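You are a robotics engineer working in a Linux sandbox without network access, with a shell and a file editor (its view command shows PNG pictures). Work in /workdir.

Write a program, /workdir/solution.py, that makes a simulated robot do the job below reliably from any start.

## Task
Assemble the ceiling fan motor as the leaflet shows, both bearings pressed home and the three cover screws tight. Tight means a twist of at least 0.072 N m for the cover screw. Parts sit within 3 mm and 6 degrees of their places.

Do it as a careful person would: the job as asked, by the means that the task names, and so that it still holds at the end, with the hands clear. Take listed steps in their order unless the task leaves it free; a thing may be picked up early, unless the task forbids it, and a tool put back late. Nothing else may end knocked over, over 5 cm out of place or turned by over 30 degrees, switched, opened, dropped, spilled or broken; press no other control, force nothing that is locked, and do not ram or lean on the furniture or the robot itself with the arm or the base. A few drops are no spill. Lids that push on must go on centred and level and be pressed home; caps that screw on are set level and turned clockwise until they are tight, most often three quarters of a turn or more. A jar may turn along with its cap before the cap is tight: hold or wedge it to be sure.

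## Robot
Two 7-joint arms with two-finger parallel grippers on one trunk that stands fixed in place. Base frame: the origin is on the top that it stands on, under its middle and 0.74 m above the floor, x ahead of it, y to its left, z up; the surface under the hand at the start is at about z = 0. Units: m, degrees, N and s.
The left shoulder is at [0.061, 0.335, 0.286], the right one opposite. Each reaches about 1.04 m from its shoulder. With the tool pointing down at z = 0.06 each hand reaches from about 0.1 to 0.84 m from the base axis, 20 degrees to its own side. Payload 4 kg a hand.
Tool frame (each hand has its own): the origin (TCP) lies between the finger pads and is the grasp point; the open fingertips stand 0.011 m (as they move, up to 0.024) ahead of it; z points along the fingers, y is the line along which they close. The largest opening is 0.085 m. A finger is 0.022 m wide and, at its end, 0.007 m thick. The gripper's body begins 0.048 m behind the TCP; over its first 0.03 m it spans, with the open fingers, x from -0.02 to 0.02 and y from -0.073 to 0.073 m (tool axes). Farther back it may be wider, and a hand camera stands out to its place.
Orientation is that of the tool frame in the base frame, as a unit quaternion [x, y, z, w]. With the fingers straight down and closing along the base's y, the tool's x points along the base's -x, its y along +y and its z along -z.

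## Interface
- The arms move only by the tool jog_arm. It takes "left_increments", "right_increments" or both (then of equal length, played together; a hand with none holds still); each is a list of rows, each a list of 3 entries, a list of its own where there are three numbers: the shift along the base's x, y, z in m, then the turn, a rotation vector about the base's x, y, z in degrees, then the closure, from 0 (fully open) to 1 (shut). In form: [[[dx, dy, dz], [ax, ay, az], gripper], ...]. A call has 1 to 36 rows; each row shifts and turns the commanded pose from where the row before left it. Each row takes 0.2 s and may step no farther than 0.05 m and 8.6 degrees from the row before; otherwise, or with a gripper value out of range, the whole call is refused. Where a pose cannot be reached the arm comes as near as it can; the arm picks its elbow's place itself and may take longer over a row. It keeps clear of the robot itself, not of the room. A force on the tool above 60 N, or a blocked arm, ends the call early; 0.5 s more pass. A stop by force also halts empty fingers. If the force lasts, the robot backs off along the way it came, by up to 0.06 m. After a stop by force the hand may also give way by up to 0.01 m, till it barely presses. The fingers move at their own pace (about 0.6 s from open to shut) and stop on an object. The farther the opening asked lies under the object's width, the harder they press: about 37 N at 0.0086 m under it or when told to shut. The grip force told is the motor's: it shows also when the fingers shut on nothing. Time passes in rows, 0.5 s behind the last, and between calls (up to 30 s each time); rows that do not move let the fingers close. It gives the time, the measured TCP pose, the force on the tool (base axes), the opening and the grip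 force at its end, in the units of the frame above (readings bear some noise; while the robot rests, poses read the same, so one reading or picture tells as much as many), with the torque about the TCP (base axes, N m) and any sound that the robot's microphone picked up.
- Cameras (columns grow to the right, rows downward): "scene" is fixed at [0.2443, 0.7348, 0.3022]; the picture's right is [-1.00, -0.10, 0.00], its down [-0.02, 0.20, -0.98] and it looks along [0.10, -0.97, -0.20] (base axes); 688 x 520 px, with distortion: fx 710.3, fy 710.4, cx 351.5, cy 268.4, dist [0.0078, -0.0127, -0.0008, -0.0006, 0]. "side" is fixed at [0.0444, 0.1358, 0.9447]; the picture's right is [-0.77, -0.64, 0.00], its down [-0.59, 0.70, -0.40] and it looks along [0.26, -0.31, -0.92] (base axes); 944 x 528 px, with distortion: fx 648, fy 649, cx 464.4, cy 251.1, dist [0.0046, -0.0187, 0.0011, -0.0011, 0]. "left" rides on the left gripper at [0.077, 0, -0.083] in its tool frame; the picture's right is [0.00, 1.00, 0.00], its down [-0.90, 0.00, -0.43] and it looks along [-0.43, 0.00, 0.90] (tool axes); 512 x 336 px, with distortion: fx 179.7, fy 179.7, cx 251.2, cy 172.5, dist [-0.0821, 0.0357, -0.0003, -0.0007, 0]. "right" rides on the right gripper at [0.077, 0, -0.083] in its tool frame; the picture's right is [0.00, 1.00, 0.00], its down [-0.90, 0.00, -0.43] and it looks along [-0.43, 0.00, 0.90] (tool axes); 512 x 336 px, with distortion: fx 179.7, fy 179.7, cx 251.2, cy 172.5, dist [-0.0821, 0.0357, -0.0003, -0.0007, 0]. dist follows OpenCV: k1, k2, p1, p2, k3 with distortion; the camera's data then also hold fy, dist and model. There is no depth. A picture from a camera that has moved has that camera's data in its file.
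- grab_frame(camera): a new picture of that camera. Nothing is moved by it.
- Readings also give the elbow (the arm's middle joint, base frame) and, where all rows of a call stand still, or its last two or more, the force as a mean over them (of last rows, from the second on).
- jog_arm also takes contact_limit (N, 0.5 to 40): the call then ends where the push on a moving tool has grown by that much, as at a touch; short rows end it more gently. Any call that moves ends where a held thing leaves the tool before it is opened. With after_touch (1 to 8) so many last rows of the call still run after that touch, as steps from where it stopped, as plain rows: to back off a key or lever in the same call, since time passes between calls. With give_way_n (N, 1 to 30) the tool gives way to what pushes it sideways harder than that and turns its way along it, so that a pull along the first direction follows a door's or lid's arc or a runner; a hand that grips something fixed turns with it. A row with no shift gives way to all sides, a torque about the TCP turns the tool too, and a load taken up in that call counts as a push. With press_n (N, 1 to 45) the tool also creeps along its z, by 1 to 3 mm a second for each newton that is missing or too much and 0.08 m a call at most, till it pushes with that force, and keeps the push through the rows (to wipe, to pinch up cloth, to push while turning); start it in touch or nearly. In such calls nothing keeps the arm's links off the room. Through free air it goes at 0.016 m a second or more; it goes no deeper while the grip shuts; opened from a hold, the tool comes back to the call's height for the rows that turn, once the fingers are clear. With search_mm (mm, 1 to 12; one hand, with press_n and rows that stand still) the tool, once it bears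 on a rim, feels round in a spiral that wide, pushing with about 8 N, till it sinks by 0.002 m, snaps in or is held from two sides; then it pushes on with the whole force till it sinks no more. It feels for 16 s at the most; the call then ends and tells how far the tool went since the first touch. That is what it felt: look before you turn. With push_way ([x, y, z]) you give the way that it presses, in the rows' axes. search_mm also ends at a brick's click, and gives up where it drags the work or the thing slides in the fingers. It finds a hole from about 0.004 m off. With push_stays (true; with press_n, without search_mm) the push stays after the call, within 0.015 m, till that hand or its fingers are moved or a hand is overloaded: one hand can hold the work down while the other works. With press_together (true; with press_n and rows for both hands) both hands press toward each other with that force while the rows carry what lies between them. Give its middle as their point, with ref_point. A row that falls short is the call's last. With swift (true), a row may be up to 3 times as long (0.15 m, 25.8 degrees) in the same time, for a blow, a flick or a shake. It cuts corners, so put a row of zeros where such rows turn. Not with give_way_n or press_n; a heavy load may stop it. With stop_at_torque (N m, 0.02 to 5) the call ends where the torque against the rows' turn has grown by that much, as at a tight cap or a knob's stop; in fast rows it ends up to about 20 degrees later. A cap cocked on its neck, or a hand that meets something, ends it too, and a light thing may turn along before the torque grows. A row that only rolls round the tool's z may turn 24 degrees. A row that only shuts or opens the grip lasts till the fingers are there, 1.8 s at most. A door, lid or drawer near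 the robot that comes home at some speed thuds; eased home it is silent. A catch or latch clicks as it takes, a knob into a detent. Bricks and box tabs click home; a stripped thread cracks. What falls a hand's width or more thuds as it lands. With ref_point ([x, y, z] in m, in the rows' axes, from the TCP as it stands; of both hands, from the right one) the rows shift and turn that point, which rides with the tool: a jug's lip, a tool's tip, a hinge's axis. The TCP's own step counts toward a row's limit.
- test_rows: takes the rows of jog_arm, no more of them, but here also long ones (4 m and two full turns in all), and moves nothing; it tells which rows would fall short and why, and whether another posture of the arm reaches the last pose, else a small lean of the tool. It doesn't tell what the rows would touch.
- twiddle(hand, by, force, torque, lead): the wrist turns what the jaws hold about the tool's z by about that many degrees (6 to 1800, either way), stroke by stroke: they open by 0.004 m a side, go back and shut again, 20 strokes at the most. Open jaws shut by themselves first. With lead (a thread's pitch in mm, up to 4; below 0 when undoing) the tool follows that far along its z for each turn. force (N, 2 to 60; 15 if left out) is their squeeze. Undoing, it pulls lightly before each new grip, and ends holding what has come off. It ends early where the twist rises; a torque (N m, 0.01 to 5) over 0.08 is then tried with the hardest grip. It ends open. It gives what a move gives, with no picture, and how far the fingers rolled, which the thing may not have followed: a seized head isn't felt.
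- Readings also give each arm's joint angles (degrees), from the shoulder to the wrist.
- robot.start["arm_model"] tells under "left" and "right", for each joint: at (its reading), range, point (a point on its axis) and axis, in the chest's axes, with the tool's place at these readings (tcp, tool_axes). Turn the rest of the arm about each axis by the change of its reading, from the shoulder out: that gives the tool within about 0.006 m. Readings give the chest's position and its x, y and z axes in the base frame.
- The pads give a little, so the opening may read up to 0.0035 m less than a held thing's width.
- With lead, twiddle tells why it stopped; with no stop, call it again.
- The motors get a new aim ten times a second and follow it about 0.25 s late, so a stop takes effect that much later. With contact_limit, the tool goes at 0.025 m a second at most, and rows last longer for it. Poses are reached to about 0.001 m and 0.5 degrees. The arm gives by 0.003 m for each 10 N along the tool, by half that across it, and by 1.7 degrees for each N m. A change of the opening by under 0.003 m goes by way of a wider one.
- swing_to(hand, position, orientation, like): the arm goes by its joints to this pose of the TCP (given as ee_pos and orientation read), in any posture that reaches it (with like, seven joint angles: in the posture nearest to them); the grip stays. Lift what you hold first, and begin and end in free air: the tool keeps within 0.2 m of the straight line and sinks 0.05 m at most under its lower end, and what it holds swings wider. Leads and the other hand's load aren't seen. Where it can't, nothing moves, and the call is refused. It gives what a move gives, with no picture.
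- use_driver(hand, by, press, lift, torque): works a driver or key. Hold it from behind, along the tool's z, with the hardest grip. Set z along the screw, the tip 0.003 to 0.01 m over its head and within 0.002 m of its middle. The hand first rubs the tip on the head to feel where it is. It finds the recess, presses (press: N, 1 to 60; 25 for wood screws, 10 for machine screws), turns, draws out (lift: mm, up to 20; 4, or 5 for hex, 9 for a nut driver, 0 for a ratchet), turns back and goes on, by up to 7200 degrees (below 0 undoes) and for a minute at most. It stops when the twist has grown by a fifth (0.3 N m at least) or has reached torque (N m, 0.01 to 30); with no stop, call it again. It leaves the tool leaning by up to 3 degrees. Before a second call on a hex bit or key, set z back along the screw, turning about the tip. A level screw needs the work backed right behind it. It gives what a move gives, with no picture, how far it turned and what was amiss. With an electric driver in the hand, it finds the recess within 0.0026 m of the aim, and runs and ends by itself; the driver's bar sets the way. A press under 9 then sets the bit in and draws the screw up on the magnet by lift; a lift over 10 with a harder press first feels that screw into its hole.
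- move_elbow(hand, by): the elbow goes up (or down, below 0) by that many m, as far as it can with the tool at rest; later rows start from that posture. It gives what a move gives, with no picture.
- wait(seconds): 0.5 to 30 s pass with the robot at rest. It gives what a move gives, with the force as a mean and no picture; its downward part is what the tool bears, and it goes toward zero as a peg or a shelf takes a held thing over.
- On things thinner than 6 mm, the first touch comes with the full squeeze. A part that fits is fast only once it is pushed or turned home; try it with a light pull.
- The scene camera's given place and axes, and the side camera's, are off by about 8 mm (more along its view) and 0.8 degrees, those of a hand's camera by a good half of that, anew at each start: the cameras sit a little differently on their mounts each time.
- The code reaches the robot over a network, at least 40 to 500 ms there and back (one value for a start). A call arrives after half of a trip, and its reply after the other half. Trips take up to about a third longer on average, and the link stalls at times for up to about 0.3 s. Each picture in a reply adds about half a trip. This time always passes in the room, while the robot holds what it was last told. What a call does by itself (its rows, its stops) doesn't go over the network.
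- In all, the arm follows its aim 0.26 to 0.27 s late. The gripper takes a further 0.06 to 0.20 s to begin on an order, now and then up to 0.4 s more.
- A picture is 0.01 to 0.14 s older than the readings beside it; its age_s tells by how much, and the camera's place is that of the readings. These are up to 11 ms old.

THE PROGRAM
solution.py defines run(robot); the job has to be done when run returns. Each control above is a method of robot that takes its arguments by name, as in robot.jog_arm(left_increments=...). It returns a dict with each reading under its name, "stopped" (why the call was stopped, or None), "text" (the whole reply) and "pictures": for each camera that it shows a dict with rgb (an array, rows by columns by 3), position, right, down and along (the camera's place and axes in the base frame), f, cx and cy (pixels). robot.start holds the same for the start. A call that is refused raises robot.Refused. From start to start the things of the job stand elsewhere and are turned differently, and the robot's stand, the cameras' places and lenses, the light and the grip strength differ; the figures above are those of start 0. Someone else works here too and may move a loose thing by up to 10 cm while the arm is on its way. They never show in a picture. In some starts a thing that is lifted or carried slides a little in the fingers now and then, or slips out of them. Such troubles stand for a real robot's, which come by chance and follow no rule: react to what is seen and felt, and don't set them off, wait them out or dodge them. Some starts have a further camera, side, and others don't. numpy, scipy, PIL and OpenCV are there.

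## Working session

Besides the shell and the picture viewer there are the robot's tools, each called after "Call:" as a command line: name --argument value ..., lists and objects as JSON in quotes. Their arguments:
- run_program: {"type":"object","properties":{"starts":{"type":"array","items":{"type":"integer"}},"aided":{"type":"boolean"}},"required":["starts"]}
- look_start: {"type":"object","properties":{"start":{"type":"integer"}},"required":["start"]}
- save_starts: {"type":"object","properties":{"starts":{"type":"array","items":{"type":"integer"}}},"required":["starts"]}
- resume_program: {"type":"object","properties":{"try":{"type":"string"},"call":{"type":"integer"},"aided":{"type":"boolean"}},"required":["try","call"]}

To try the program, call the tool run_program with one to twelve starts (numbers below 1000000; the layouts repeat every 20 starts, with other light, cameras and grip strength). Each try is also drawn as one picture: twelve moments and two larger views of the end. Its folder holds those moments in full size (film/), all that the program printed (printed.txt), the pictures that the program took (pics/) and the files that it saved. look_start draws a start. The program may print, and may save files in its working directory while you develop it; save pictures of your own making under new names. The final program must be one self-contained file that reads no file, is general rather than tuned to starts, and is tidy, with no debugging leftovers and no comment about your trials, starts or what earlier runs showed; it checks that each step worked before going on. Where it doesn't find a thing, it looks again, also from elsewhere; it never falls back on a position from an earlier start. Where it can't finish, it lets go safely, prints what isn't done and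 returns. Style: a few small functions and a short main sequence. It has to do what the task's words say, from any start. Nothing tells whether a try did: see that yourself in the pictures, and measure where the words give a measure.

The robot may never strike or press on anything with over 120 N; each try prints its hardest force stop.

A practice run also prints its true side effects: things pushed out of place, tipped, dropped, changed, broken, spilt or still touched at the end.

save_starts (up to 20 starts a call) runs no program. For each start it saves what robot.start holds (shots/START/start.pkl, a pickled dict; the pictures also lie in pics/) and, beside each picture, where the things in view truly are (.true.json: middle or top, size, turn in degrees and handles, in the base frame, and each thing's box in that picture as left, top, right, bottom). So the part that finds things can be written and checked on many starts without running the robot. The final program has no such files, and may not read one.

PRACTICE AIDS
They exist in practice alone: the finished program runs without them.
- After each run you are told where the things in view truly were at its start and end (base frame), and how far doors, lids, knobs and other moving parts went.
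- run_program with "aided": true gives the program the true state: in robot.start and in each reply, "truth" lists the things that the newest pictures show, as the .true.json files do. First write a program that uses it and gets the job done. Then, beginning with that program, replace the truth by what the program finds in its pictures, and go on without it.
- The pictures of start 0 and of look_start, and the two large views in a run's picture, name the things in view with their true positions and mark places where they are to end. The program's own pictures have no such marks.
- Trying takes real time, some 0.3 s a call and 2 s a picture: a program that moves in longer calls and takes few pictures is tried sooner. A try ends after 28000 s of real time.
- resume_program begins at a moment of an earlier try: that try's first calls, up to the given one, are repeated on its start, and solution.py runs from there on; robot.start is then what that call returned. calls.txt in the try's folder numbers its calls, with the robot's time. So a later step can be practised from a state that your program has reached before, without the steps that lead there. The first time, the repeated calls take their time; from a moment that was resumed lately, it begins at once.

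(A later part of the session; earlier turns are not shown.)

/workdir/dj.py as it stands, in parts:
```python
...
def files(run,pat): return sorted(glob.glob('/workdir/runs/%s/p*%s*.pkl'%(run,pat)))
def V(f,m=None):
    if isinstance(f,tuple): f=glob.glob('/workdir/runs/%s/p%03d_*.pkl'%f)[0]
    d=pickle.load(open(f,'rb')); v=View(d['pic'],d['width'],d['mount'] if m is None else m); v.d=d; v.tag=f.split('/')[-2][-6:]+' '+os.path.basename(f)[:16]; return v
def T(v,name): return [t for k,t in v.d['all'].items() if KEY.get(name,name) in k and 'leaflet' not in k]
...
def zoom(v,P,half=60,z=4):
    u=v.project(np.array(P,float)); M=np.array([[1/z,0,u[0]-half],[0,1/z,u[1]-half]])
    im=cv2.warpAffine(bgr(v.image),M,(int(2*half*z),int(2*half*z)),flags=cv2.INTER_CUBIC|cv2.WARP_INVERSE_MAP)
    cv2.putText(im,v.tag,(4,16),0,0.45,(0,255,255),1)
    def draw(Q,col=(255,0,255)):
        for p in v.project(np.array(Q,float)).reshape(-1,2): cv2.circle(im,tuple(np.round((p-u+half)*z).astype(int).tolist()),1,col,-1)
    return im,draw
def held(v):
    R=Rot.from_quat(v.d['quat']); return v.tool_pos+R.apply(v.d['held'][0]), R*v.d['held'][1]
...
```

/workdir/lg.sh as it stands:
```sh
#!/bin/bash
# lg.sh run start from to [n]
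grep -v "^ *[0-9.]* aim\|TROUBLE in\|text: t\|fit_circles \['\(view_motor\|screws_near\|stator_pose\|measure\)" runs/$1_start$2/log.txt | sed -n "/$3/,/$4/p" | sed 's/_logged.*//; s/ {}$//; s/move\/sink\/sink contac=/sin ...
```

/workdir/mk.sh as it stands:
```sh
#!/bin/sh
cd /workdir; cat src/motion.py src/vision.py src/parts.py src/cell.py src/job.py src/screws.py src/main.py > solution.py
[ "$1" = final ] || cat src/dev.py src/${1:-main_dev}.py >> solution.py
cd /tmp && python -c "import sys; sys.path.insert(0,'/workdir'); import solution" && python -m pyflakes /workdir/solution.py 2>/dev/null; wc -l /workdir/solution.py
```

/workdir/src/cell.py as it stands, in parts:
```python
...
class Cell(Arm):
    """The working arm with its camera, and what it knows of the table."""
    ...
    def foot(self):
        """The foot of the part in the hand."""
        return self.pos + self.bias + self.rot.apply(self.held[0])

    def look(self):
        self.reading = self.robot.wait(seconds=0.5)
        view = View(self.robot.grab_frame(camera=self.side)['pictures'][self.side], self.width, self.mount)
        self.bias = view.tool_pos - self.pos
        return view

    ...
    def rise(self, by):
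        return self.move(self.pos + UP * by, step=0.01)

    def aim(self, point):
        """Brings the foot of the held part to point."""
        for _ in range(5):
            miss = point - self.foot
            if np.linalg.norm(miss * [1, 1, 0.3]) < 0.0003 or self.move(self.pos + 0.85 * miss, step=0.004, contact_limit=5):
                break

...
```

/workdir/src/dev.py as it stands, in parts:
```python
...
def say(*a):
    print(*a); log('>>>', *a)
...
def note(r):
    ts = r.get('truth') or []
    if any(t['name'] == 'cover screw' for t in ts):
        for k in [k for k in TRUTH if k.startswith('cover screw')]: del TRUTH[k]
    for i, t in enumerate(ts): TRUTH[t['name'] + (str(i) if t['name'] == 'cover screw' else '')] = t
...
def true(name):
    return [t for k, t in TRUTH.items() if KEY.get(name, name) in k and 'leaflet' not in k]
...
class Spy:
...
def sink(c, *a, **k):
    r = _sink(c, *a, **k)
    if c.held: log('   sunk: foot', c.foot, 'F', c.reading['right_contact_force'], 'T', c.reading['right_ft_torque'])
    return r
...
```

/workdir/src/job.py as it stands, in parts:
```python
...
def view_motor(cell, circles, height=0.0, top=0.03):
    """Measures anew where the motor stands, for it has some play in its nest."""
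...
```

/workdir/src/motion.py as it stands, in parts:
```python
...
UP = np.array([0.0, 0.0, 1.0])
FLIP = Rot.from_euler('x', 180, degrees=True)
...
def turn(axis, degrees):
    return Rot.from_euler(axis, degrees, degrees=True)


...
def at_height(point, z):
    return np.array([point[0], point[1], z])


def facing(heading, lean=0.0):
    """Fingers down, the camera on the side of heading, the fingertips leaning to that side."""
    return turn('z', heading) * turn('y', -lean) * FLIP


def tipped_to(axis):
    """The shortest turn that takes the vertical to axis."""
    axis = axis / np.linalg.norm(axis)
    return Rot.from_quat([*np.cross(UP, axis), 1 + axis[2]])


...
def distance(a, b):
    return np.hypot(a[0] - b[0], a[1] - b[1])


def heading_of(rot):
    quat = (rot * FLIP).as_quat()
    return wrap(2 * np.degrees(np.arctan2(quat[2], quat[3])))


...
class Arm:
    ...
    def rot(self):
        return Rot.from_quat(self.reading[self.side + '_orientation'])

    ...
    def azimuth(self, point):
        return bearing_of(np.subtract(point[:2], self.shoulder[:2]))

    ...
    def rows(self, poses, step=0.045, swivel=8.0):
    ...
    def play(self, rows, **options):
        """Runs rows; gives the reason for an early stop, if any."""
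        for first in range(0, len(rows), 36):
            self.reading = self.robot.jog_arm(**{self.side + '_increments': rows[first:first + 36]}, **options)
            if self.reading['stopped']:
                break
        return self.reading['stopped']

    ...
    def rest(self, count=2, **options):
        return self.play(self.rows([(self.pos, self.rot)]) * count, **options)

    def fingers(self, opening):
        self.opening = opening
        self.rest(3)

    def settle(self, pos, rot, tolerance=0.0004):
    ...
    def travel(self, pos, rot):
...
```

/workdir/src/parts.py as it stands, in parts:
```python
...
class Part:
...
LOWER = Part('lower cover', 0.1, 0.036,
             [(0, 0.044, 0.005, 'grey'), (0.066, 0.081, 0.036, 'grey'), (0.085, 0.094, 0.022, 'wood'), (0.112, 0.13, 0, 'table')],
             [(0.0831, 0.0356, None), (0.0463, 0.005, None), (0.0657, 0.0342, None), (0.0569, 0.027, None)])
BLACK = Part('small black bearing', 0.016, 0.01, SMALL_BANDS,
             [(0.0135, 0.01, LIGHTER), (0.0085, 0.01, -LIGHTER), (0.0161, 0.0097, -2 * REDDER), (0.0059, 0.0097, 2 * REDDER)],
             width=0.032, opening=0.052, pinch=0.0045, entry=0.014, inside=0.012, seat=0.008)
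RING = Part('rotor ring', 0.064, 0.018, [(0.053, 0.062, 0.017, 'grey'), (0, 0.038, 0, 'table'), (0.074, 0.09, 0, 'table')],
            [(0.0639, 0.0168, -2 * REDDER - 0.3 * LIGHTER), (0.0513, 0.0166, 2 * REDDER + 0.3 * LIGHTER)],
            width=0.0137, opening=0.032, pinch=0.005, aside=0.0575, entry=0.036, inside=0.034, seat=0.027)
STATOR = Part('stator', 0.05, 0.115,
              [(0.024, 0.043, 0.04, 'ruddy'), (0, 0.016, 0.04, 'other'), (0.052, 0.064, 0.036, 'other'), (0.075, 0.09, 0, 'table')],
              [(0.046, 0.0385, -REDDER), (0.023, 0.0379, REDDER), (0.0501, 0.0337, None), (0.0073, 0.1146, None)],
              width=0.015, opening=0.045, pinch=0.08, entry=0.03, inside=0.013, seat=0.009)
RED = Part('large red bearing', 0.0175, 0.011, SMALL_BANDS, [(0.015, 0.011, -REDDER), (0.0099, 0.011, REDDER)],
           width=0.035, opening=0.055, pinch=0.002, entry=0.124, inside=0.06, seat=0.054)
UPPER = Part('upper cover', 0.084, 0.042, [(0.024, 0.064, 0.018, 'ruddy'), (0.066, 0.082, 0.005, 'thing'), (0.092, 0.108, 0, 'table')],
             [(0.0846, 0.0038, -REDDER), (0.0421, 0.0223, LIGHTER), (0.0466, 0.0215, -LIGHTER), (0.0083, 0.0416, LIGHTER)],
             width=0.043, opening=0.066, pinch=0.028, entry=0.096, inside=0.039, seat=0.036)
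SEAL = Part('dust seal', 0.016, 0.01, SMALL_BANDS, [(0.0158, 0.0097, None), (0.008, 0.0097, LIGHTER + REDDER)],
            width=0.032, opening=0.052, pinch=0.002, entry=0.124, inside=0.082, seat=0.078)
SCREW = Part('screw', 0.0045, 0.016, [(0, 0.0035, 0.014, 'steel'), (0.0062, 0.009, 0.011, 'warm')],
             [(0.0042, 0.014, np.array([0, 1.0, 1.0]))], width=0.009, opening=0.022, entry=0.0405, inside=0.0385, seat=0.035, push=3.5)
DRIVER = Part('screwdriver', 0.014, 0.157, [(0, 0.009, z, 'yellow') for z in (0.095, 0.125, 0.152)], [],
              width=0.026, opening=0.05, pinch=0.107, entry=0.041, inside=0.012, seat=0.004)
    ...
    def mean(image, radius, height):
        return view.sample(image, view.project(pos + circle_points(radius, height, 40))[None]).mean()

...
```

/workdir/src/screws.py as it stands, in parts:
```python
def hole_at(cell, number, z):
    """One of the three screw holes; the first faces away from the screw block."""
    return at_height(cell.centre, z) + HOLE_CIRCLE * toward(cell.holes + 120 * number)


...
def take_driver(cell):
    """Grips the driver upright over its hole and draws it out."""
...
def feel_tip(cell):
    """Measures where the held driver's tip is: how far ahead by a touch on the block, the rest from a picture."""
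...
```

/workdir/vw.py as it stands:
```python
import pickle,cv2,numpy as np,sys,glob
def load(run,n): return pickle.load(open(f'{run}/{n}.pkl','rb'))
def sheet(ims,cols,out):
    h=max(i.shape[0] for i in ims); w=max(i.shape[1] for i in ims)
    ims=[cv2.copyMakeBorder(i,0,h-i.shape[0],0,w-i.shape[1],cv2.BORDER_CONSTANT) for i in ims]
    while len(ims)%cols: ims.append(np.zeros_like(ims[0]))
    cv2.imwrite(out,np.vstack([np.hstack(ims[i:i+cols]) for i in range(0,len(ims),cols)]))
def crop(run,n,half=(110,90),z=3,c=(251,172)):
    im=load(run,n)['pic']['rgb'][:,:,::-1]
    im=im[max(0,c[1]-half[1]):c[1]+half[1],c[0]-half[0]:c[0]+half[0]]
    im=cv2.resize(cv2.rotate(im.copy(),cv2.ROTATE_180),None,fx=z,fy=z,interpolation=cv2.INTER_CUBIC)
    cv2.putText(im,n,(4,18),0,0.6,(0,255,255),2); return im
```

```bash
cd /workdir && python - <<'E'
import pickle,glob
s=pickle.load(open(sorted(glob.glob('shots/*/start.pkl'))[0],'rb'))
print(s['arm_model']['right']['range'])
from dj import *
ims=[]
for f in files('017_start0','return_driver')[-2:]+files('017_start0','feel_tip')[:2]:
    v=V(f); t=T(v,'screwdriver')[0]; im,draw=zoom(v,np.array(t['centre'])-[0,0,0.02],70,3.4); ims.append(im); 
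print(t)
sheet(ims,4,'v/a.png')
E
ls runs/017_start0/film | head -20
```

```text
[[-175.0, 175.0], [-126.0, 126.0], [-175.0, 175.0], [2.0, 145.0], [-175.0, 175.0], [-117.0, 117.0], [-175.0, 175.0]]
{'name': 'yellow screwdriver', 'centre': [0.504, -0.105, 0.129], 'size': [0.026, 0.026, 0.157], 'yaw': -90.0, 'tilt': 1, 'foot_top_z': [0.05, 0.208]}
00_0s.png
01_55s.png
02_113s.png
03_164s.png
04_233s.png
05_323s.png
06_502s.png
07_762s.png
08_1016s.png
09_1242s.png
10_1588s.png
11_1817s.png
```

View /workdir/v/a.png

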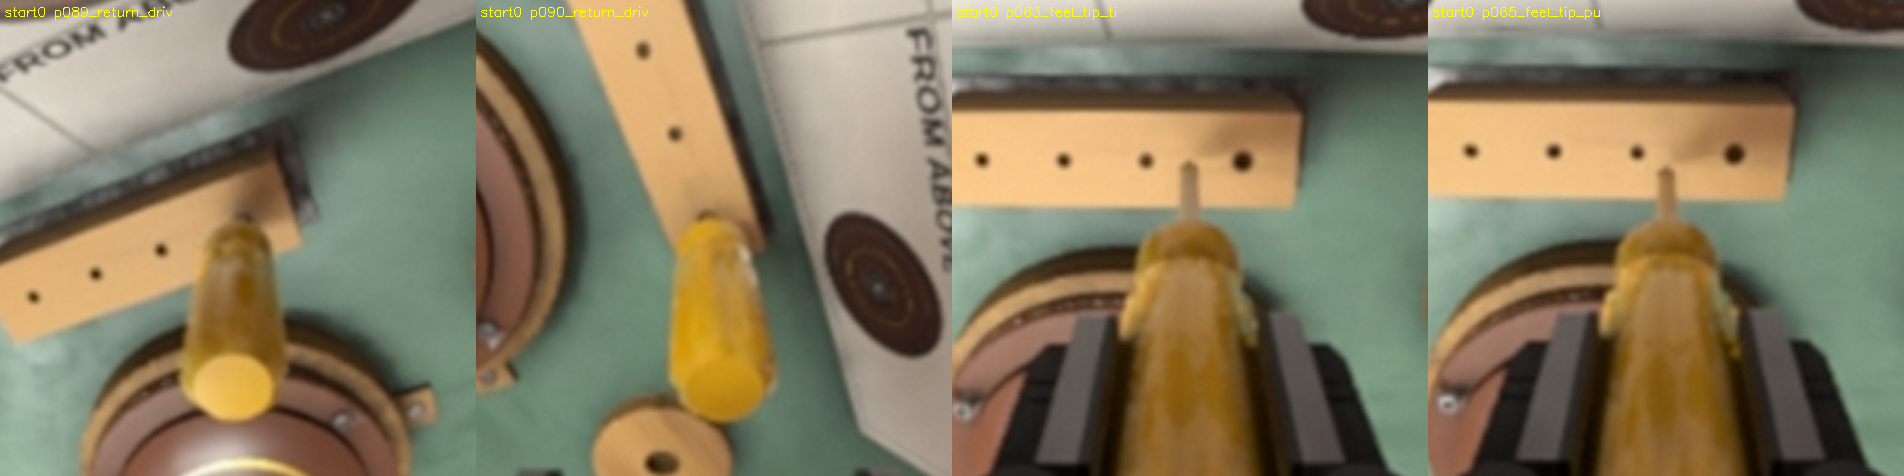

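```bash
cd /workdir && python - <<'E'
import re
p='src/motion.py'; s=open(p).read()
s=s.replace('''        self.opening = opening
        self.rest(3)
''','''        """Opens or shuts the fingers and waits till they stand."""
        self.opening = opening
        self.rest(3)
        for _ in range(4):
            before = self.width
            self.rest(1)
            if abs(self.width - before) < 0.0002:
                break
''')
open(p,'w').write(s)
p='src/dev.py'; s=open(p).read()
s+='''
def restore(robot, path):
    cell = Cell.__new__(Cell); CELL[0] = cell
    cell.robot, cell.reading = robot, robot.start
    state = pickle.load(open(path, 'rb'))
    parts = {p.name: p for p in (LOWER, BLACK, RING, STATOR, RED, UPPER, SEAL, SCREW, DRIVER)}
    for k in ('guesses', 'obstacles'): state[k] = {parts.get(a, a): b for a, b in state[k].items()}
    vars(cell).update(state)
    return cell
def show(c, tag, pic=True):
    r = c.reading
    if pic: note(c.robot._r.grab_frame(camera='right'))
    d = true('screwdriver'); sc = sorted(true('screw'), key=lambda t: distance(t['centre'], c.foot))[:1]
    say('%5.1f %s foot' % (r['t'], tag), np.round(1000 * (c.foot - [*c.aimed[:2], 0]), 1), 'j7', r['right_joint angles'][6], 'F', r['right_contact_force'], 'T', r['right_ft_torque'],
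        'mid', d and np.round(1000 * c.rot.inv().apply(d[0]['centre'] - c.pos - c.bias), 1), [(t['centre'][2], t['yaw'], t['tilt']) for t in sc], (r['stopped'] or '')[:60], r.get('heard') or '')
'''
open(p,'w').write(s)
E
cat > src/main_x.py <<'E'


def roll(cell, degrees, step=24, **options):
    count = int(np.ceil(abs(degrees) / step))
    axis = cell.rot.apply(UP)
    return cell.play([[[0, 0, 0], (axis * degrees / count).tolist(), 1]] * count, **options)

def run(robot):
    cell = restore(Spy(robot), '/workdir/runs/017_start0/state08.pk')
    DRIVER.pinch = 0.09
    view_motor(cell, UPPER.circles, UPPER.seat, 0.075)
    take_driver(cell); feel_tip(cell)
    say('held', cell.held[0], 'grip', cell.reading['right_grip_force'], 'roll sign', cell.roll_sign)
    head = cell.aimed = hole_at(cell, 0, 0.051)
    hand = facing(cell.azimuth(head) + 140)
    cell.travel(head + UP * 0.03 - hand.apply(cell.held[0]), hand)
    cell.look(); show(cell, 'over')
    cell.aim(head + UP * 0.005)
    cell.sink(0.012, 3); show(cell, 'touch')
    for k in range(3):
        cell.rest(3, press_n=5); show(cell, 'press')
        for _ in range(6):
            roll(cell, 45, press_n=5); show(cell, 'roll')
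        cell.rise(0.006); show(cell, 'up')
        roll(cell, -270); show(cell, 'back')
        cell.sink(0.012, 3); show(cell, 'touch')
    say(cell.reading['text'])
E
./mk.sh main_x
```

```text
1290 /workdir/solution.py
```

Call:
resume_program --try "runs/017_start0" --call 425 --aided true

```text
start 0: the program crashed; ended at 610 s after 27 calls; force stops 0; side effects: fm driver is still touched; picture: runs/018_start0/film.png
truly, at the start (base frame, m): rotor ring middle [0.251, -0.306, 0.009], turned 102.0 degrees; wound stator middle [0.43, -0.264, 0.061], turned -81.0 degrees; upper motor cover middle [0.415, 0.145, 0.021], turned -70.0 degrees; grey dust seal middle [0.231, -0.133, 0.005], turned 180.0 degrees; small black bearing middle [0.201, 0.006, 0.005], turned 68.0 degrees; large red bearing middle [0.187, 0.086, 0.006], turned 75.0 degrees; cover screw middle [0.505, -0.035, 0.041], turned -90.0 degrees; cover screw middle [0.505, -0.065, 0.041], turned -90.0 degrees; cover screw middle [0.505, -0.095, 0.041], turned -90.0 degrees; yellow screwdriver middle [0.505, -0.128, 0.083], turned -90.0 degrees; stator block middle [0.43, -0.264, 0.008], turned -81.0 degrees; ceiling fan motor leaflet middle [0.637, -0.08, 0.133], turned -90.0 degrees; lower motor cover middle [0.36, -0.08, 0.018], turned -90.0 degrees; yellow sleeve middle [0.32, 0.31, 0.03], turned -90.0 degrees; black sleeve middle [0.32, 0.35, 0.03], turned -90.0 degrees; shielded bearing middle [0.44, 0.4, 0.005], turned -90.0 degrees
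truly, at the end (base frame, m): rotor ring middle [0.359, -0.079, 0.036], turned 72.0 degrees; wound stator middle [0.36, -0.079, 0.066], turned -51.0 degrees; upper motor cover middle [0.359, -0.079, 0.057], turned -90.0 degrees; grey dust seal middle [0.231, -0.133, 0.005], turned 180.0 degrees; small black bearing middle [0.36, -0.079, 0.013], turned 38.0 degrees; large red bearing middle [0.36, -0.079, 0.06], turned 40.0 degrees; cover screw middle [0.286, -0.079, 0.043], turned 178.0 degrees; cover screw middle [0.396, -0.143, 0.043], turned 108.0 degrees; cover screw middle [0.397, -0.015, 0.043], turned -120.0 degrees; yellow screwdriver middle [0.506, -0.11, 0.119], turned -90.0 degrees; ceiling fan motor leaflet middle [0.637, -0.08, 0.133], turned -90.0 degrees; lower motor cover middle [0.36, -0.079, 0.018], turned -90.0 degrees; stator block middle [0.428, -0.265, 0.008], turned -81.0 degrees; large stator middle [0.36, 0.57, 0.061], turned -90.0 degrees
Traceback (most recent call last):
  File "solution.py", line 1275, in run
    take_driver(cell); feel_tip(cell)
                       ~~~~~~~~^^^^^^
  File "solution.py", line 1197, in spy
    try: r = f(*a, **k)
             ~^^^^^^^^^
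  File "solution.py", line 1038, in feel_tip
    raise Trouble('the screwdriver does not touch the block')
<run_path>.Trouble: the screwdriver does not touch the block
```

```bash
cd /workdir; ./lg.sh 018 0 "p003" XXX 20; grep -o '"chest[^]]*]' -m1 runs/018_start0/* 2>/dev/null | head -2; python dj.py 2 018_start0:3,4
```

```text
 588.0 #11 p003_take_driver_run
 588.0 fit_holder [ 0.5051 -0.1274  0.041 ]
 590.3 #14 p004_take_driver_run
 604.2 take_driver held [ -0.    1.  113.2] w 0.0300
 605.3 #27 sink 3 [0.5071, -0.1088, 0.1535] F [-0.1, -1.1, 0.0] w 0.03 row 22: touch
 610.3    sunk: foot [ 0.5066 -0.1086  0.0403] F [-0.1, -1.1, 0.0] T [-0.01, -0.02, 0.01]
 610.3 feel_tip TROUBLE the screwdriver does not touch the block
```

```bash
cd /workdir && sed -i '/DRIVER.pinch = 0.09/d' src/main_x.py && ./mk.sh main_x
```

```text
1289 /workdir/solution.py
```

Call:
resume_program --try "runs/017_start0" --call 425 --aided true

```text
start 0: the program ran to its end; ended at 686 s after 98 calls; force stops 0; side effects: fm driver is still touched; picture: runs/019_start0/film.png
truly, at the start (base frame, m): rotor ring middle [0.251, -0.306, 0.009], turned 102.0 degrees; wound stator middle [0.43, -0.264, 0.061], turned -81.0 degrees; upper motor cover middle [0.415, 0.145, 0.021], turned -70.0 degrees; grey dust seal middle [0.231, -0.133, 0.005], turned 180.0 degrees; small black bearing middle [0.201, 0.006, 0.005], turned 68.0 degrees; large red bearing middle [0.187, 0.086, 0.006], turned 75.0 degrees; cover screw middle [0.505, -0.035, 0.041], turned -90.0 degrees; cover screw middle [0.505, -0.065, 0.041], turned -90.0 degrees; cover screw middle [0.505, -0.095, 0.041], turned -90.0 degrees; yellow screwdriver middle [0.505, -0.128, 0.083], turned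 -90.0 degrees; stator block middle [0.43, -0.264, 0.008], turned -81.0 degrees; ceiling fan motor leaflet middle [0.637, -0.08, 0.133], turned -90.0 degrees; lower motor cover middle [0.36, -0.08, 0.018], turned -90.0 degrees; yellow sleeve middle [0.32, 0.31, 0.03], turned -90.0 degrees; black sleeve middle [0.32, 0.35, 0.03], turned -90.0 degrees; shielded bearing middle [0.44, 0.4, 0.005], turned -90.0 degrees
truly, at the end (base frame, m): wound stator middle [0.359, -0.078, 0.066], turned -51.0 degrees; upper motor cover middle [0.359, -0.079, 0.057], turned -90.0 degrees; grey dust seal middle [0.231, -0.133, 0.005], turned 180.0 degrees; cover screw middle [0.286, -0.078, 0.041], turned -82.0 degrees; cover screw middle [0.396, -0.143, 0.043], turned 107.0 degrees; cover screw middle [0.397, -0.015, 0.043], turned -120.0 degrees; yellow screwdriver middle [0.287, -0.082, 0.126], turned 97.0 degrees; lower motor cover middle [0.36, -0.079, 0.018], turned -90.0 degrees; stator block middle [0.428, -0.265, 0.008], turned -81.0 degrees; ceiling fan motor leaflet middle [0.637, -0.08, 0.133], turned -90.0 degrees; large stator middle [0.36, 0.57, 0.061], turned -90.0 degrees; yellow sleeve middle [0.32, 0.31, 0.03], turned -90.0 degrees
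] mid [-0.3 -0.2 51.7] [(0.042, 98.0, 0)]  
665.4 touch foot [ 2.5  2.8 51. ] j7 72.4 F [-0.5, 0.1, 0.8] T [-0.02, 0.01, 0.0] mid [-0.4 -0.1 52.3] [(0.042, 98.0, 0)] stopped in row 4 (right hand): the force on the tool changed 
666.8 press foot [ 2.7  3.1 50.9] j7 72.4 F [-0.2, -0.4, 4.9] T [-0.07, 0.0, -0.02] mid [-0.3 -0.3 52.2] [(0.042, 98.0, 0)]  
668.7 roll foot [ 3.4  2.3 50.9] j7 35.8 F [-0.1, -0.5, 2.3] T [-0.1, -0.01, 0.0] mid [-0.7 -0.5 52.2] [(0.042, 57.0, 0)]  
670.6 roll foot [ 3.9  1.  50.7] j7 1.5 F [-1.4, -1.5, 3.1] T [-0.12, 0.03, 0.0] mid [-0.9  0.1 52.1] [(0.042, 14.0, 0)]  
672.6 roll foot [ 4.3 -0.2 50.7] j7 -31.4 F [-1.6, -0.8, 4.2] T [-0.05, 0.13, -0.01] mid [-0.7  0.3 52. ] [(0.042, -26.0, 0)]  
674.6 roll foot [ 3.   0.1 48.8] j7 -65.9 F [-1.8, 1.0, 3.0] T [0.04, 0.14, 0.0] mid [-0.4  0.2 52.1] [(0.042, -29.0, 0)]  
676.6 roll foot [ 2.6 -0.9 47.9] j7 -103.7 F [-1.6, 0.4, 3.1] T [0.02, 0.17, 0.0] mid [-0.3  0.9 52.2] [(0.041, -38.0, 0)]  
678.5 roll foot [ 1.1 -1.3 47.6] j7 -143.1 F [-2.9, -0.5, 5.2] T [0.09, 0.4, 0.05] mid [-0.2 -0.1 52. ] [(0.041, -82.0, 0)]  
679.5 up foot [ 2.7 -0.6 52. ] j7 -142.7 F [0.4, 1.8, -1.0] T [-0.03, 0.0, -0.02] mid [ 0.1  0.9 52.3] [(0.041, -82.0, 0)]  
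684.2 back foot [ 4.  -0.6 52.1] j7 68.5 F [-0.2, -0.4, -1.2] T [-0.01, 0.02, -0.02] mid [-0.6 -0.3 52.5] [(0.041, -82.0, 0)]  
685.9 touch foot [ 5.2 -1.3 49.1] j7 68.2 F [-0.2, -0.6, 1.0] T [0.01, 0.0, -0.03] mid [-0.8 -0.8 52.4] [(0.041, -82.0, 0)] stopped in row 5 (right hand): the force on the tool changed 
t: 685.9
left_ee_pos: [0.1626, 0.6178, 0.42]
left_orientation: [0.82, 0.572, -0.003, 0.002]
left_contact_force: [0.1, -0.3, 0.3]
left_ft_torque: [0.02, -0.01, 0.01]
left_grip_width: 0.0851
left_grip_force: 0.1
left_joint angles: [-39.6, -1.8, 30.0, 87.4, 0.9, 94.6, -0.1]
left_elbow: [0.0467, 0.3277, 0.706]
right_ee_pos: [0.2836, -0.0822, 0.1786]
right_orientation: [-0.069, 0.997, 0.001, 0.023]
right_contact_force: [-0.2, -0.6, 1.0]
right_ft_torque: [0.01, 0.0, -0.03]
right_grip_width: 0.0262
right_grip_force: 37.0
right_joint angles: [-1.8, 62.1, -104.9, 118.0, 61.0, 90.0, 68.2]
right_elbow: [0.4302, -0.3563, 0.4882]
right joints allow a turn about the tool's z of: [300.0, -120.0]
chest position: [0.0001, 0.0001, 0.2861]
chest axes: [[1.0, 0.0, 0.0], [0.0, 1.0, 0.0], [0.0, 0.0, 1.0]]
stopped in row 5 (right hand): the force on the tool changed by as much as was asked; the commanded pose now lies on the row's line, as far along as the tool got
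```

```bash
cd /workdir; cut -c1-150 runs/019_start0/printed.txt | head -26; ./lg.sh 019 0 "p003" "over" 20
```

```text
held [0.     0.001  0.1294] grip 36.6 roll sign 1.0
618.1 over foot [ 2.6  1.  77.6] j7 132.8 F [-0.4, 0.8, -1.3] T [0.01, -0.01, 0.02] mid [-0.2 -0.1 52. ] [(0.043, 178.0, 0)]  
625.2 touch foot [ 1.1  0.6 50. ] j7 131.3 F [-0.7, -0.1, -0.4] T [0.03, 0.0, 0.04] mid [ 0.1 -0.3 52.4] [(0.043, 178.0, 0)] stopped in row 7 (right h
626.6 press foot [ 1.   0.6 49.7] j7 130.4 F [0.9, 0.8, 4.0] T [0.07, -0.17, 0.0] mid [-0.2 -0.8 52.1] [(0.043, 178.0, 0)]  
628.5 roll foot [ 1.1  0.3 48.9] j7 89.4 F [0.3, 0.8, 2.5] T [0.13, -0.1, 0.0] mid [-0.7  0.4 52.2] [(0.043, 141.0, 0)]  
630.5 roll foot [ 1.4  0.5 48.8] j7 47.7 F [-0.6, 0.7, 4.2] T [0.21, -0.2, 0.02] mid [-0.4 -0.1 52.1] [(0.043, 98.0, 0)]  
632.4 roll foot [ 1.5  0.1 48.6] j7 5.5 F [1.3, -0.6, 2.7] T [0.03, -0.22, -0.02] mid [-0.8 -0.  52. ] [(0.042, 53.0, 0)]  
634.3 roll foot [ 1.1  0.  48.5] j7 -37.3 F [1.6, 0.9, 3.1] T [-0.01, -0.26, -0.02] mid [-0.5  0.7 51.9] [(0.042, 9.0, 0)]  
636.3 roll foot [ 0.8  0.3 48.8] j7 -79.0 F [1.9, -0.4, 3.0] T [-0.08, -0.23, -0.04] mid [ 0.4  0.2 52.1] [(0.042, -36.0, 0)]  
638.2 roll foot [ 0.3  0.7 48.6] j7 -121.6 F [0.9, -2.1, 4.5] T [-0.2, -0.12, 0.05] mid [ 1.1 -0.1 51.9] [(0.042, -80.0, 0)]  
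639.2 up foot [-0.9  0.6 53.3] j7 -122.2 F [1.2, 0.7, -0.9] T [0.01, 0.03, 0.03] mid [ 0.9  0.7 52.6] [(0.042, -80.0, 0)]  
643.8 back foot [ 1.3  3.4 52.9] j7 82.6 F [0.0, 0.4, -0.1] T [-0.02, -0.05, 0.02] mid [-0.3 -0.2 52.3] [(0.042, -80.0, 0)]  
645.1 touch foot [ 0.9  3.6 51.1] j7 82.1 F [-0.1, -0.2, 0.5] T [0.01, -0.04, 0.01] mid [ 0.1 -0.4 52.4] [(0.042, -80.0, 0)] stopped in row 3 (right h
646.5 press foot [ 1.   3.5 51. ] j7 82.1 F [0.4, -1.6, 6.4] T [-0.07, -0.02, 0.01] mid [ 0.3 -0.5 52.3] [(0.042, -80.0, 0)]  
648.4 roll foot [ 2.4  2.9 50.8] j7 47.6 F [1.3, 0.6, 4.8] T [-0.02, -0.09, 0.04] mid [-0.4 -1.1 52. ] [(0.042, -106.0, 0)]  
650.4 roll foot [ 1.9  1.3 49.1] j7 15.0 F [-0.8, -1.1, 3.9] T [-0.17, 0.03, 0.02] mid [-0.3 -0.1 51.4] [(0.042, -108.0, 0)]  
652.3 roll foot [ 2.4  0.9 48.5] j7 -19.7 F [0.1, -0.8, 2.8] T [-0.09, 0.1, -0.03] mid [-0.6  0.4 51.8] [(0.042, -129.0, 0)]  
654.2 roll foot [ 2.7  0.5 48.3] j7 -57.0 F [-0.1, -1.8, 2.1] T [-0.09, 0.03, 0.04] mid [-1.1  0.9 52.6] [(0.042, -172.0, 0)]  
656.2 roll foot [ 2.  -0.3 48.1] j7 -96.6 F [-0.2, -1.5, 3.2] T [-0.17, 0.0, -0.01] mid [-0.7  0.6 52.4] [(0.042, 143.0, 0)]  
658.2 roll foot [ 1.1 -0.6 48. ] j7 -138.0 F [-1.3, -1.4, 3.3] T [-0.23, 0.15, 0.05] mid [ 0.5  0.1 52.4] [(0.042, 98.0, 0)]  
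659.1 up foot [ 1.9  1.  51.9] j7 -137.4 F [-0.1, -0.6, -0.6] T [-0.02, -0.02, 0.01] mid [ 0.5  0.6 52.2] [(0.042, 98.0, 0)]  
663.8 back foot [ 2.6  2.9 52.4] j7 72.6 F [0.3, 0.3, -1.2] T [0.0, 0.0, -0.02] mid [-0.3 -0.2 51.7] [(0.042, 98.0, 0)]  
665.4 touch foot [ 2.5  2.8 51. ] j7 72.4 F [-0.5, 0.1, 0.8] T [-0.02, 0.01, 0.0] mid [-0.4 -0.1 52.3] [(0.042, 98.0, 0)] stopped in row 4 (right hand
666.8 press foot [ 2.7  3.1 50.9] j7 72.4 F [-0.2, -0.4, 4.9] T [-0.07, 0.0, -0.02] mid [-0.3 -0.3 52.2] [(0.042, 98.0, 0)]  
668.7 roll foot [ 3.4  2.3 50.9] j7 35.8 F [-0.1, -0.5, 2.3] T [-0.1, -0.01, 0.0] mid [-0.7 -0.5 52.2] [(0.042, 57.0, 0)]  
670.6 roll foot [ 3.9  1.  50.7] j7 1.5 F [-1.4, -1.5, 3.1] T [-0.12, 0.03, 0.0] mid [-0.9  0.1 52.1] [(0.042, 14.0, 0)]  
 588.0 #11 p003_take_driver_run
 588.0 fit_holder [ 0.5049 -0.1274  0.041 ]
 590.3 #14 p004_take_driver_run
 601.4 take_driver held [  0.2  -0.6 130.8] w 0.0262
 602.5 #24 sink 3 [0.5064, -0.1098, 0.1708] F [0.2, 0.6, -0.8] w 0.0262 row 23: touch
 607.8    sunk: foot [ 0.5067 -0.1085  0.0399] F [0.2, 0.6, -0.8] T [-0.01, 0.01, 0.01]
 609.9 #27 p005_feel_tip_run
 609.9 feel_tip held [  0.    1.  129.4] w 0.0262 true mid [array([ 0.2,  0.7, 52.3])]
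 609.9 >>> held [0.     0.001  0.1294] grip 36.6 roll sign 1.0
 618.1 #30 p006_run
 618.1 >>> 618.1 over foot [ 2.6  1.  77.6] j7 132.8 F [-0.4, 0.8, -1.3] T [0.01, -0.01, 0.02] mid [-0.2 -0.1 52. ] [(0.043, 178.0, 0)]  
```

```bash
cd /workdir && python - <<'E'
from dj import *
for run in ('017_start0','017_start31'):
  for f in files(run,'')[42:64]:
    v=V(f); R=Rot.from_quat(v.d['quat']); b=v.tool_pos-v.d['pos']
    print(os.path.basename(f)[:22].ljust(22), np.round(v.d['pos'],3), 'h %4d'%heading_of(R), 'bias',np.round(1000*b,1),'tool',np.round(1000*R.inv().apply(b),1),'rot',np.round((v.tool_rot*R.inv()).as_rotvec(degrees=True),2))
E
```

```text
p043_look_in_hand_pick [0.416 0.145 0.08 ] h   60 bias [-0.6  0.5 -0.2] tool [ 0.2 -0.7  0.2] rot [-0.07  0.05 -0.  ]
p044_look_in_hand_plac [ 0.36  -0.079  0.182] h   40 bias [-0.1  0.4  0.1] tool [ 0.2 -0.4 -0.1] rot [-0.    0.09  0.05]
p045_view_motor_fit_up [ 0.338 -0.064  0.182] h  -35 bias [-0.6  0.3 -0. ] tool [-0.6  0.1 -0. ] rot [-0.05  0.1   0.06]
p046_view_motor_fit_up [ 0.371 -0.104  0.182] h  114 bias [-0.1  0.6 -0.3] tool [0.5 0.1 0.3] rot [-0.02  0.1   0.05]
p047_find_screw_set_sc [ 0.503 -0.055  0.21 ] h   90 bias [-0.2  0.1 -0. ] tool [ 0.1 -0.2  0. ] rot [0.02 0.06 0.11]
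p048_pinch_screw_set_s [ 0.505 -0.037  0.094] h   91 bias [-0.2  0.5 -0.2] tool [ 0.5 -0.2  0.2] rot [-0.    0.13  0.08]
p049_set_screw_logged_ [ 0.278 -0.08   0.117] h    0 bias [-0.2  0.5 -0.2] tool [-0.2 -0.5  0.3] rot [-0.02  0.16  0.  ]
p050_check_screw_set_s [ 0.28  -0.079  0.104] h    0 bias [-0.3  0.4 -0.2] tool [-0.3 -0.4  0.2] rot [-0.04  0.07  0.  ]
p051_find_screw_set_sc [ 0.504 -0.055  0.21 ] h   90 bias [-0.4  0.3 -0.1] tool [ 0.3 -0.4  0.1] rot [0.04 0.07 0.04]
p052_pinch_screw_set_s [ 0.505 -0.059  0.093] h   91 bias [-0.1  0.1  0.3] tool [ 0.1 -0.1 -0.3] rot [-0.02  0.05  0.04]
p053_set_screw_logged_ [ 0.396 -0.145  0.117] h  -59 bias [-0.2  0.4  0.1] tool [-0.4 -0.1 -0. ] rot [-0.04  0.12  0.08]
p054_check_screw_set_s [ 0.397 -0.146  0.103] h  -60 bias [-0.4  0.4  0.2] tool [-0.6  0.1 -0. ] rot [-0.08  0.05 -0.  ]
p055_find_screw_set_sc [ 0.503 -0.056  0.21 ] h   90 bias [ 0.   0.2 -0.1] tool [0.2 0.  0.1] rot [-0.01  0.12  0.12]
p056_pinch_screw_set_s [ 0.505 -0.086  0.093] h   90 bias [-0.   0.3 -0.1] tool [ 0.4 -0.   0. ] rot [0.02 0.15 0.06]
p057_set_screw_logged_ [ 0.396 -0.014  0.116] h   60 bias [-0.   0.3  0.1] tool [ 0.2 -0.2 -0.1] rot [ 0.01  0.18 -0.08]
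p058_check_screw_set_s [ 0.398 -0.014  0.104] h   60 bias [0.  0.3 0.3] tool [ 0.2 -0.1 -0.4] rot [0.03 0.01 0.07]
p059_view_motor_tighte [ 0.335 -0.063  0.182] h  -34 bias [-0.3  0.5 -0.1] tool [-0.5 -0.3  0.1] rot [-0.01  0.07  0.04]
p060_view_motor_tighte [ 0.371 -0.103  0.182] h  115 bias [-0.2  0.6 -0.2] tool [0.6 0.  0.3] rot [0.06 0.09 0.01]
p061_take_driver_tight [ 0.503 -0.075  0.22 ] h    1 bias [-0.1  0.6  0.1] tool [-0.1 -0.6 -0.1] rot [ 0.02  0.05 -0.03]
p062_take_driver_tight [ 0.507 -0.127  0.206] h    1 bias [-0.1  0.2 -0.1] tool [-0.1 -0.2  0.1] rot [ 0.01  0.06 -0.04]
p063_feel_tip_tighten_ [ 0.507 -0.11   0.183] h    0 bias [-0.3  0.5  0.2] tool [-0.3 -0.6 -0.2] rot [-0.    0.02  0.02]
p064_tighten_logged_wo [ 0.283 -0.08   0.21 ] h   45 bias [-0.6  0.3 -0.1] tool [-0.2 -0.6  0.1] rot [0.03 0.08 0.03]
p043_look_in_hand_pick [0.223 0.155 0.056] h   75 bias [-0.7 -1.   0.2] tool [-1.1 -0.4 -0.2] rot [-0.14  0.05 -0.04]
p044_look_in_hand_plac [ 0.358 -0.08   0.183] h   45 bias [-0.2 -0.6  0. ] tool [-0.6  0.2 -0. ] rot [-0.17  0.05 -0.04]
p045_view_motor_view_s [ 0.338 -0.064  0.182] h  -34 bias [-0.2 -0.9 -0.1] tool [0.4 0.9 0.1] rot [-0.12  0.08 -0.08]
p046_view_motor_view_s [ 0.37  -0.107  0.182] h  114 bias [-0.  -0.9 -0.2] tool [-0.8 -0.4  0.1] rot [-0.11  0.09 -0.1 ]
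p047_inspect_find_plac [0.403 0.14  0.16 ] h   53 bias [-0.4 -0.8 -0.2] tool [-0.8  0.1  0.2] rot [-0.06 -0.   -0.05]
p048_pick_place_fit_up [0.41  0.155 0.105] h   59 bias [-0.2 -1.1 -0.1] tool [-1.   0.3  0.1] rot [-0.12  0.05 -0.04]
p049_look_in_hand_pick [0.412 0.153 0.08 ] h   59 bias [-0.5 -0.7  0.2] tool [-0.9 -0.  -0.2] rot [-0.09  0.09 -0.02]
p050_look_in_hand_plac [ 0.357 -0.08   0.178] h   45 bias [-0.6 -0.9  0.4] tool [-1.1  0.2 -0.4] rot [-0.1  -0.05 -0.09]
p051_view_motor_fit_up [ 0.337 -0.066  0.182] h  -35 bias [-0.5 -0.5 -0.1] tool [-0.2  0.7  0.1] rot [-0.05  0.1  -0.04]
p052_view_motor_fit_up [ 0.372 -0.106  0.181] h  114 bias [-0.2 -0.9 -0. ] tool [-0.7 -0.6 -0.1] rot [-0.04  0.04 -0.04]
p053_find_screw_set_sc [ 0.505 -0.059  0.213] h   89 bias [-0.3 -0.9 -0.3] tool [-0.9 -0.3  0.3] rot [-0.09  0.04  0.03]
p054_pinch_screw_set_s [ 0.503 -0.037  0.091] h   89 bias [-0.5 -0.9  0.1] tool [-0.9 -0.5 -0. ] rot [-0.13  0.03 -0.09]
p055_set_screw_logged_ [ 0.279 -0.079  0.119] h    0 bias [-0.2 -0.7  0.1] tool [-0.2  0.7 -0. ] rot [-0.14  0.08 -0.03]
p056_check_screw_set_s [ 0.281 -0.08   0.101] h    0 bias [-0.5 -0.7  0.1] tool [-0.5  0.7 -0. ] rot [-0.07  0.12 -0.02]
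p057_find_screw_set_sc [ 0.504 -0.06   0.21 ] h   90 bias [-0.4 -0.9 -0. ] tool [-0.9 -0.4  0. ] rot [-0.06  0.11 -0.04]
p058_pinch_screw_set_s [ 0.503 -0.059  0.094] h   89 bias [-0.3 -0.6  0.1] tool [-0.6 -0.3  0.1] rot [-0.09  0.08 -0.02]
p059_set_screw_logged_ [ 0.397 -0.145  0.113] h  -59 bias [-0.2 -0.4 -0.3] tool [0.3 0.4 0.2] rot [-0.17  0.01  0.02]
p060_find_screw_set_sc [ 0.505 -0.06   0.212] h  104 bias [-0.3 -1.  -0.3] tool [-0.8 -0.5  0.3] rot [-0.12  0.06  0.03]
p061_pinch_screw_set_s [ 0.512 -0.058  0.095] h   90 bias [-0.1 -1.1  0.3] tool [-1.1 -0.1 -0. ] rot [-0.13  0.06 -0.  ]
p062_find_screw_set_sc [ 0.505 -0.06   0.209] h   74 bias [-0.3 -0.6  0.1] tool [-0.6 -0.1 -0.1] rot [-0.12  0.07 -0.08]
p063_pinch_screw_set_s [ 0.514 -0.058  0.093] h   89 bias [-0.3 -1.   0. ] tool [-1.  -0.3  0.2] rot [-0.06  0.03 -0.07]
p064_find_screw_set_sc [ 0.504 -0.06   0.211] h  115 bias [-0.2 -0.9  0.3] tool [-0.7 -0.6 -0.3] rot [-0.14  0.05 -0.03]
```

```bash
cd /workdir && cat > src/main_x.py <<'E'


def side_force(cell):
    t = cell.reading['right_ft_torque']
    return np.array([-t[1], t[0], 0]) / cell.held[0][2]

def roll(cell, degrees, step=8.2, shift=np.zeros(3), **options):
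    count = int(np.ceil(abs(degrees) / step))
    return cell.play([[(shift / count).tolist(), [0, 0, degrees / count], 1]] * count, **options)

def run(robot):
    cell = restore(Spy(robot), '/workdir/runs/017_start0/state08.pk')
    view_motor(cell, UPPER.circles, UPPER.seat, 0.075)
    take_driver(cell); feel_tip(cell)
    cell.held = cell.held[0], tipped_to(cell.held[0]) * FLIP
    head = cell.aimed = hole_at(cell, 0, 0.051)
    def hand_at(roll_):
        return turn('z', cell.azimuth(head) + roll_) * cell.held[1].inv()
    cell.travel(head + UP * 0.02 - hand_at(135).apply(cell.held[0]), hand_at(135))
    cell.look()
    try:
        robot.test_rows(right_increments=[[[0, 0, 0], [0, 0, -22], 1]]); roll(cell, -22, 24); roll(cell, 22, 24); say('fast ok')
    except robot.Refused as e: say('refused', e)
    z = 0.051; tight = False
    for k in range(11):
        cell.aim(at_height(head, z + 0.004))
        cell.sink(0.012, 3); show(cell, 'touch')
        feet = []
        for n in range(3):
            feet.append((cell.foot, cell.rot))
            tight = roll(cell, -90, 8.2, 0.001 * side_force(cell), press_n=4, stop_at_torque=0.09); show(cell, 'roll', n == 2 or bool(tight))
            if tight: break
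        if tight: break
        feet.append((cell.foot, cell.rot)); z = cell.foot[2]
        head = np.mean([f for f, _ in feet], 0)
        e = -np.mean([r.inv().apply(at_height(f - head, 0)) for f, r in feet], 0)
        say('   hole', np.round(1000 * (head - cell.aimed), 1), 'e', np.round(1000 * e, 1), cell.reading['right_joint angles'])
        cell.rise(0.006)
        cell.play(cell.rows([(at_height(head, z + 0.005) - hand_at(a).apply(cell.held[0]), hand_at(a)) for a in (-45, 45, 135)], swivel=8.4))
    for press in (4, 4, 4, 4, 10, 10, 10, 10, 10, 20, 20, 20, 20, 20):
        roll(cell, -4, 2, press_n=press); show(cell, 'p%d' % press)
E
./mk.sh main_x
```

```text
1304 /workdir/solution.py
```

Call:
resume_program --try "runs/017_start0" --call 425 --aided true

```text
start 0: the program ran to its end; ended at 830 s after 170 calls; force stops 0; side effects: fm driver is still touched; picture: runs/020_start0/film.png
truly, at the start (base frame, m): rotor ring middle [0.251, -0.306, 0.009], turned 102.0 degrees; wound stator middle [0.43, -0.264, 0.061], turned -81.0 degrees; upper motor cover middle [0.415, 0.145, 0.021], turned -70.0 degrees; grey dust seal middle [0.231, -0.133, 0.005], turned 180.0 degrees; small black bearing middle [0.201, 0.006, 0.005], turned 68.0 degrees; large red bearing middle [0.187, 0.086, 0.006], turned 75.0 degrees; cover screw middle [0.505, -0.035, 0.041], turned -90.0 degrees; cover screw middle [0.505, -0.065, 0.041], turned -90.0 degrees; cover screw middle [0.505, -0.095, 0.041], turned -90.0 degrees; yellow screwdriver middle [0.505, -0.128, 0.083], turned -90.0 degrees; stator block middle [0.43, -0.264, 0.008], turned -81.0 degrees; ceiling fan motor leaflet middle [0.637, -0.08, 0.133], turned -90.0 degrees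; lower motor cover middle [0.36, -0.08, 0.018], turned -90.0 degrees; yellow sleeve middle [0.32, 0.31, 0.03], turned -90.0 degrees; black sleeve middle [0.32, 0.35, 0.03], turned -90.0 degrees; shielded bearing middle [0.44, 0.4, 0.005], turned -90.0 degrees
truly, at the end (base frame, m): wound stator middle [0.36, -0.079, 0.066], turned -53.0 degrees; upper motor cover middle [0.36, -0.08, 0.057], turned -92.0 degrees; grey dust seal middle [0.231, -0.133, 0.005], turned 180.0 degrees; cover screw middle [0.286, -0.077, 0.038], turned 122.0 degrees; cover screw middle [0.395, -0.145, 0.043], turned 106.0 degrees; cover screw middle [0.399, -0.017, 0.043], turned -121.0 degrees; yellow screwdriver middle [0.287, -0.078, 0.121], turned -154.0 degrees; lower motor cover middle [0.36, -0.079, 0.018], turned -92.0 degrees; stator block middle [0.428, -0.265, 0.008], turned -81.0 degrees; ceiling fan motor leaflet middle [0.637, -0.08, 0.133], turned -90.0 degrees; yellow sleeve middle [0.32, 0.31, 0.03], turned -90.0 degrees; large stator middle [0.36, 0.57, 0.061], turned -90.0 degrees
5 51.8] [(0.038, 6.0, 0)]  
   hole [ 1.5  0.6 -5.6] e [ 0.3 -0.6 -0. ] [60.3, 13.9, 15.2, 118.6, -5.2, 47.5, -129.3]
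805.5 touch foot [ 1.5  1.6 45.5] j7 119.0 F [0.4, 1.1, -0.7] T [0.07, -0.04, 0.0] mid [ 0.6 -0.6 51.6] [(0.038, 6.0, 0)] stopped in row 5 (right hand): the force on the tool changed 
808.5 roll foot [ 2.2  0.6 44.4] j7 38.5 F [0.0, 0.3, 3.4] T [0.02, 0.03, -0.01] mid [-0.1  0.1 51.5] [(0.038, -83.0, 0)]  
811.5 roll foot [ 1.1 -0.2 44.1] j7 -44.1 F [-1.4, -0.4, 3.0] T [0.09, 0.13, -0.02] mid [ 0.7  1.  52.2] [(0.038, -173.0, 0)]  
812.8 roll foot [ 0.8 -0.  44.1] j7 -62.0 F [-0.4, 0.6, 1.0] T [0.04, 0.03, 0.02] mid [ 1.2  0.8 52.2] [(0.038, 163.0, 0)] stopped in row 4 (right hand): the torque grew by the amount 
814.0 p4 foot [ 0.9  0.3 44.1] j7 -65.7 F [-0.2, -0.4, 2.1] T [-0.05, 0.01, 0.04] mid [ 1.1  1.  52.2] [(0.038, 163.0, 0)]  
815.1 p4 foot [ 0.9  0.3 44.1] j7 -69.0 F [0.4, -0.7, 4.8] T [-0.07, 0.07, 0.13] mid [ 1.1  1.1 52.2] [(0.038, 161.0, 0)]  
816.3 p4 foot [ 0.9  0.2 44. ] j7 -72.8 F [-0.3, -0.5, 2.3] T [-0.09, 0.0, 0.13] mid [ 0.7  0.3 52.1] [(0.038, 157.0, 0)]  
817.5 p4 foot [ 0.9  0.5 44. ] j7 -76.2 F [-0.6, 0.7, 2.8] T [0.06, 0.09, 0.2] mid [ 1.   1.1 52.1] [(0.038, 153.0, 0)]  
818.6 p10 foot [ 0.7  0.6 44. ] j7 -79.9 F [-2.2, -0.5, 9.8] T [-0.17, 0.15, 0.24] mid [ 0.7  0.4 52.1] [(0.038, 150.0, 0)]  
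819.9 p10 foot [ 0.7  0.9 44. ] j7 -83.7 F [-0.8, -0.9, 10.2] T [-0.07, 0.17, 0.18] mid [ 0.9  0.4 52.1] [(0.038, 146.0, 0)]  
821.1 p10 foot [ 0.6  0.7 44. ] j7 -87.1 F [-1.1, 0.1, 10.6] T [-0.03, 0.01, 0.28] mid [ 0.7  0.2 52.1] [(0.038, 142.0, 0)]  
822.2 p10 foot [ 0.7  0.9 44. ] j7 -90.8 F [-1.0, -0.4, 9.0] T [-0.1, 0.07, 0.26] mid [ 0.8  0.5 52.1] [(0.038, 138.0, 0)]  
823.6 p10 foot [ 0.6  1.2 44.2] j7 -95.1 F [-0.8, -0.4, 9.2] T [-0.01, 0.16, 0.19] mid [ 1.4  0.5 52.3] [(0.038, 134.0, 0)]  
824.8 p20 foot [ 0.8  1.5 44.1] j7 -98.4 F [-1.9, -1.1, 18.0] T [-0.12, 0.17, 0.4] mid [ 1.2  0.7 52.2] [(0.038, 130.0, 0)]  
826.0 p20 foot [ 0.7  1.9 44.1] j7 -101.9 F [-1.6, -1.3, 19.4] T [-0.12, 0.1, 0.4] mid [ 1.4  0.8 52.2] [(0.038, 126.0, 0)]  
827.1 p20 foot [ 1.1  2.3 44. ] j7 -105.5 F [-2.1, -0.2, 18.3] T [-0.08, 0.14, 0.41] mid [ 1.5  0.9 52.1] [(0.038, 123.0, 0)]  
828.3 p20 foot [ 1.5  1.9 43.8] j7 -109.8 F [-1.0, -0.4, 18.5] T [-0.16, 0.15, 0.41] mid [ 1.4  0.9 51.9] [(0.038, 122.0, 0)]  
829.5 p20 foot [ 1.8  2.  43.4] j7 -113.4 F [-1.2, -1.2, 20.1] T [-0.17, 0.18, 0.27] mid [ 1.6  0.3 51.5] [(0.038, 122.0, 0)]
```

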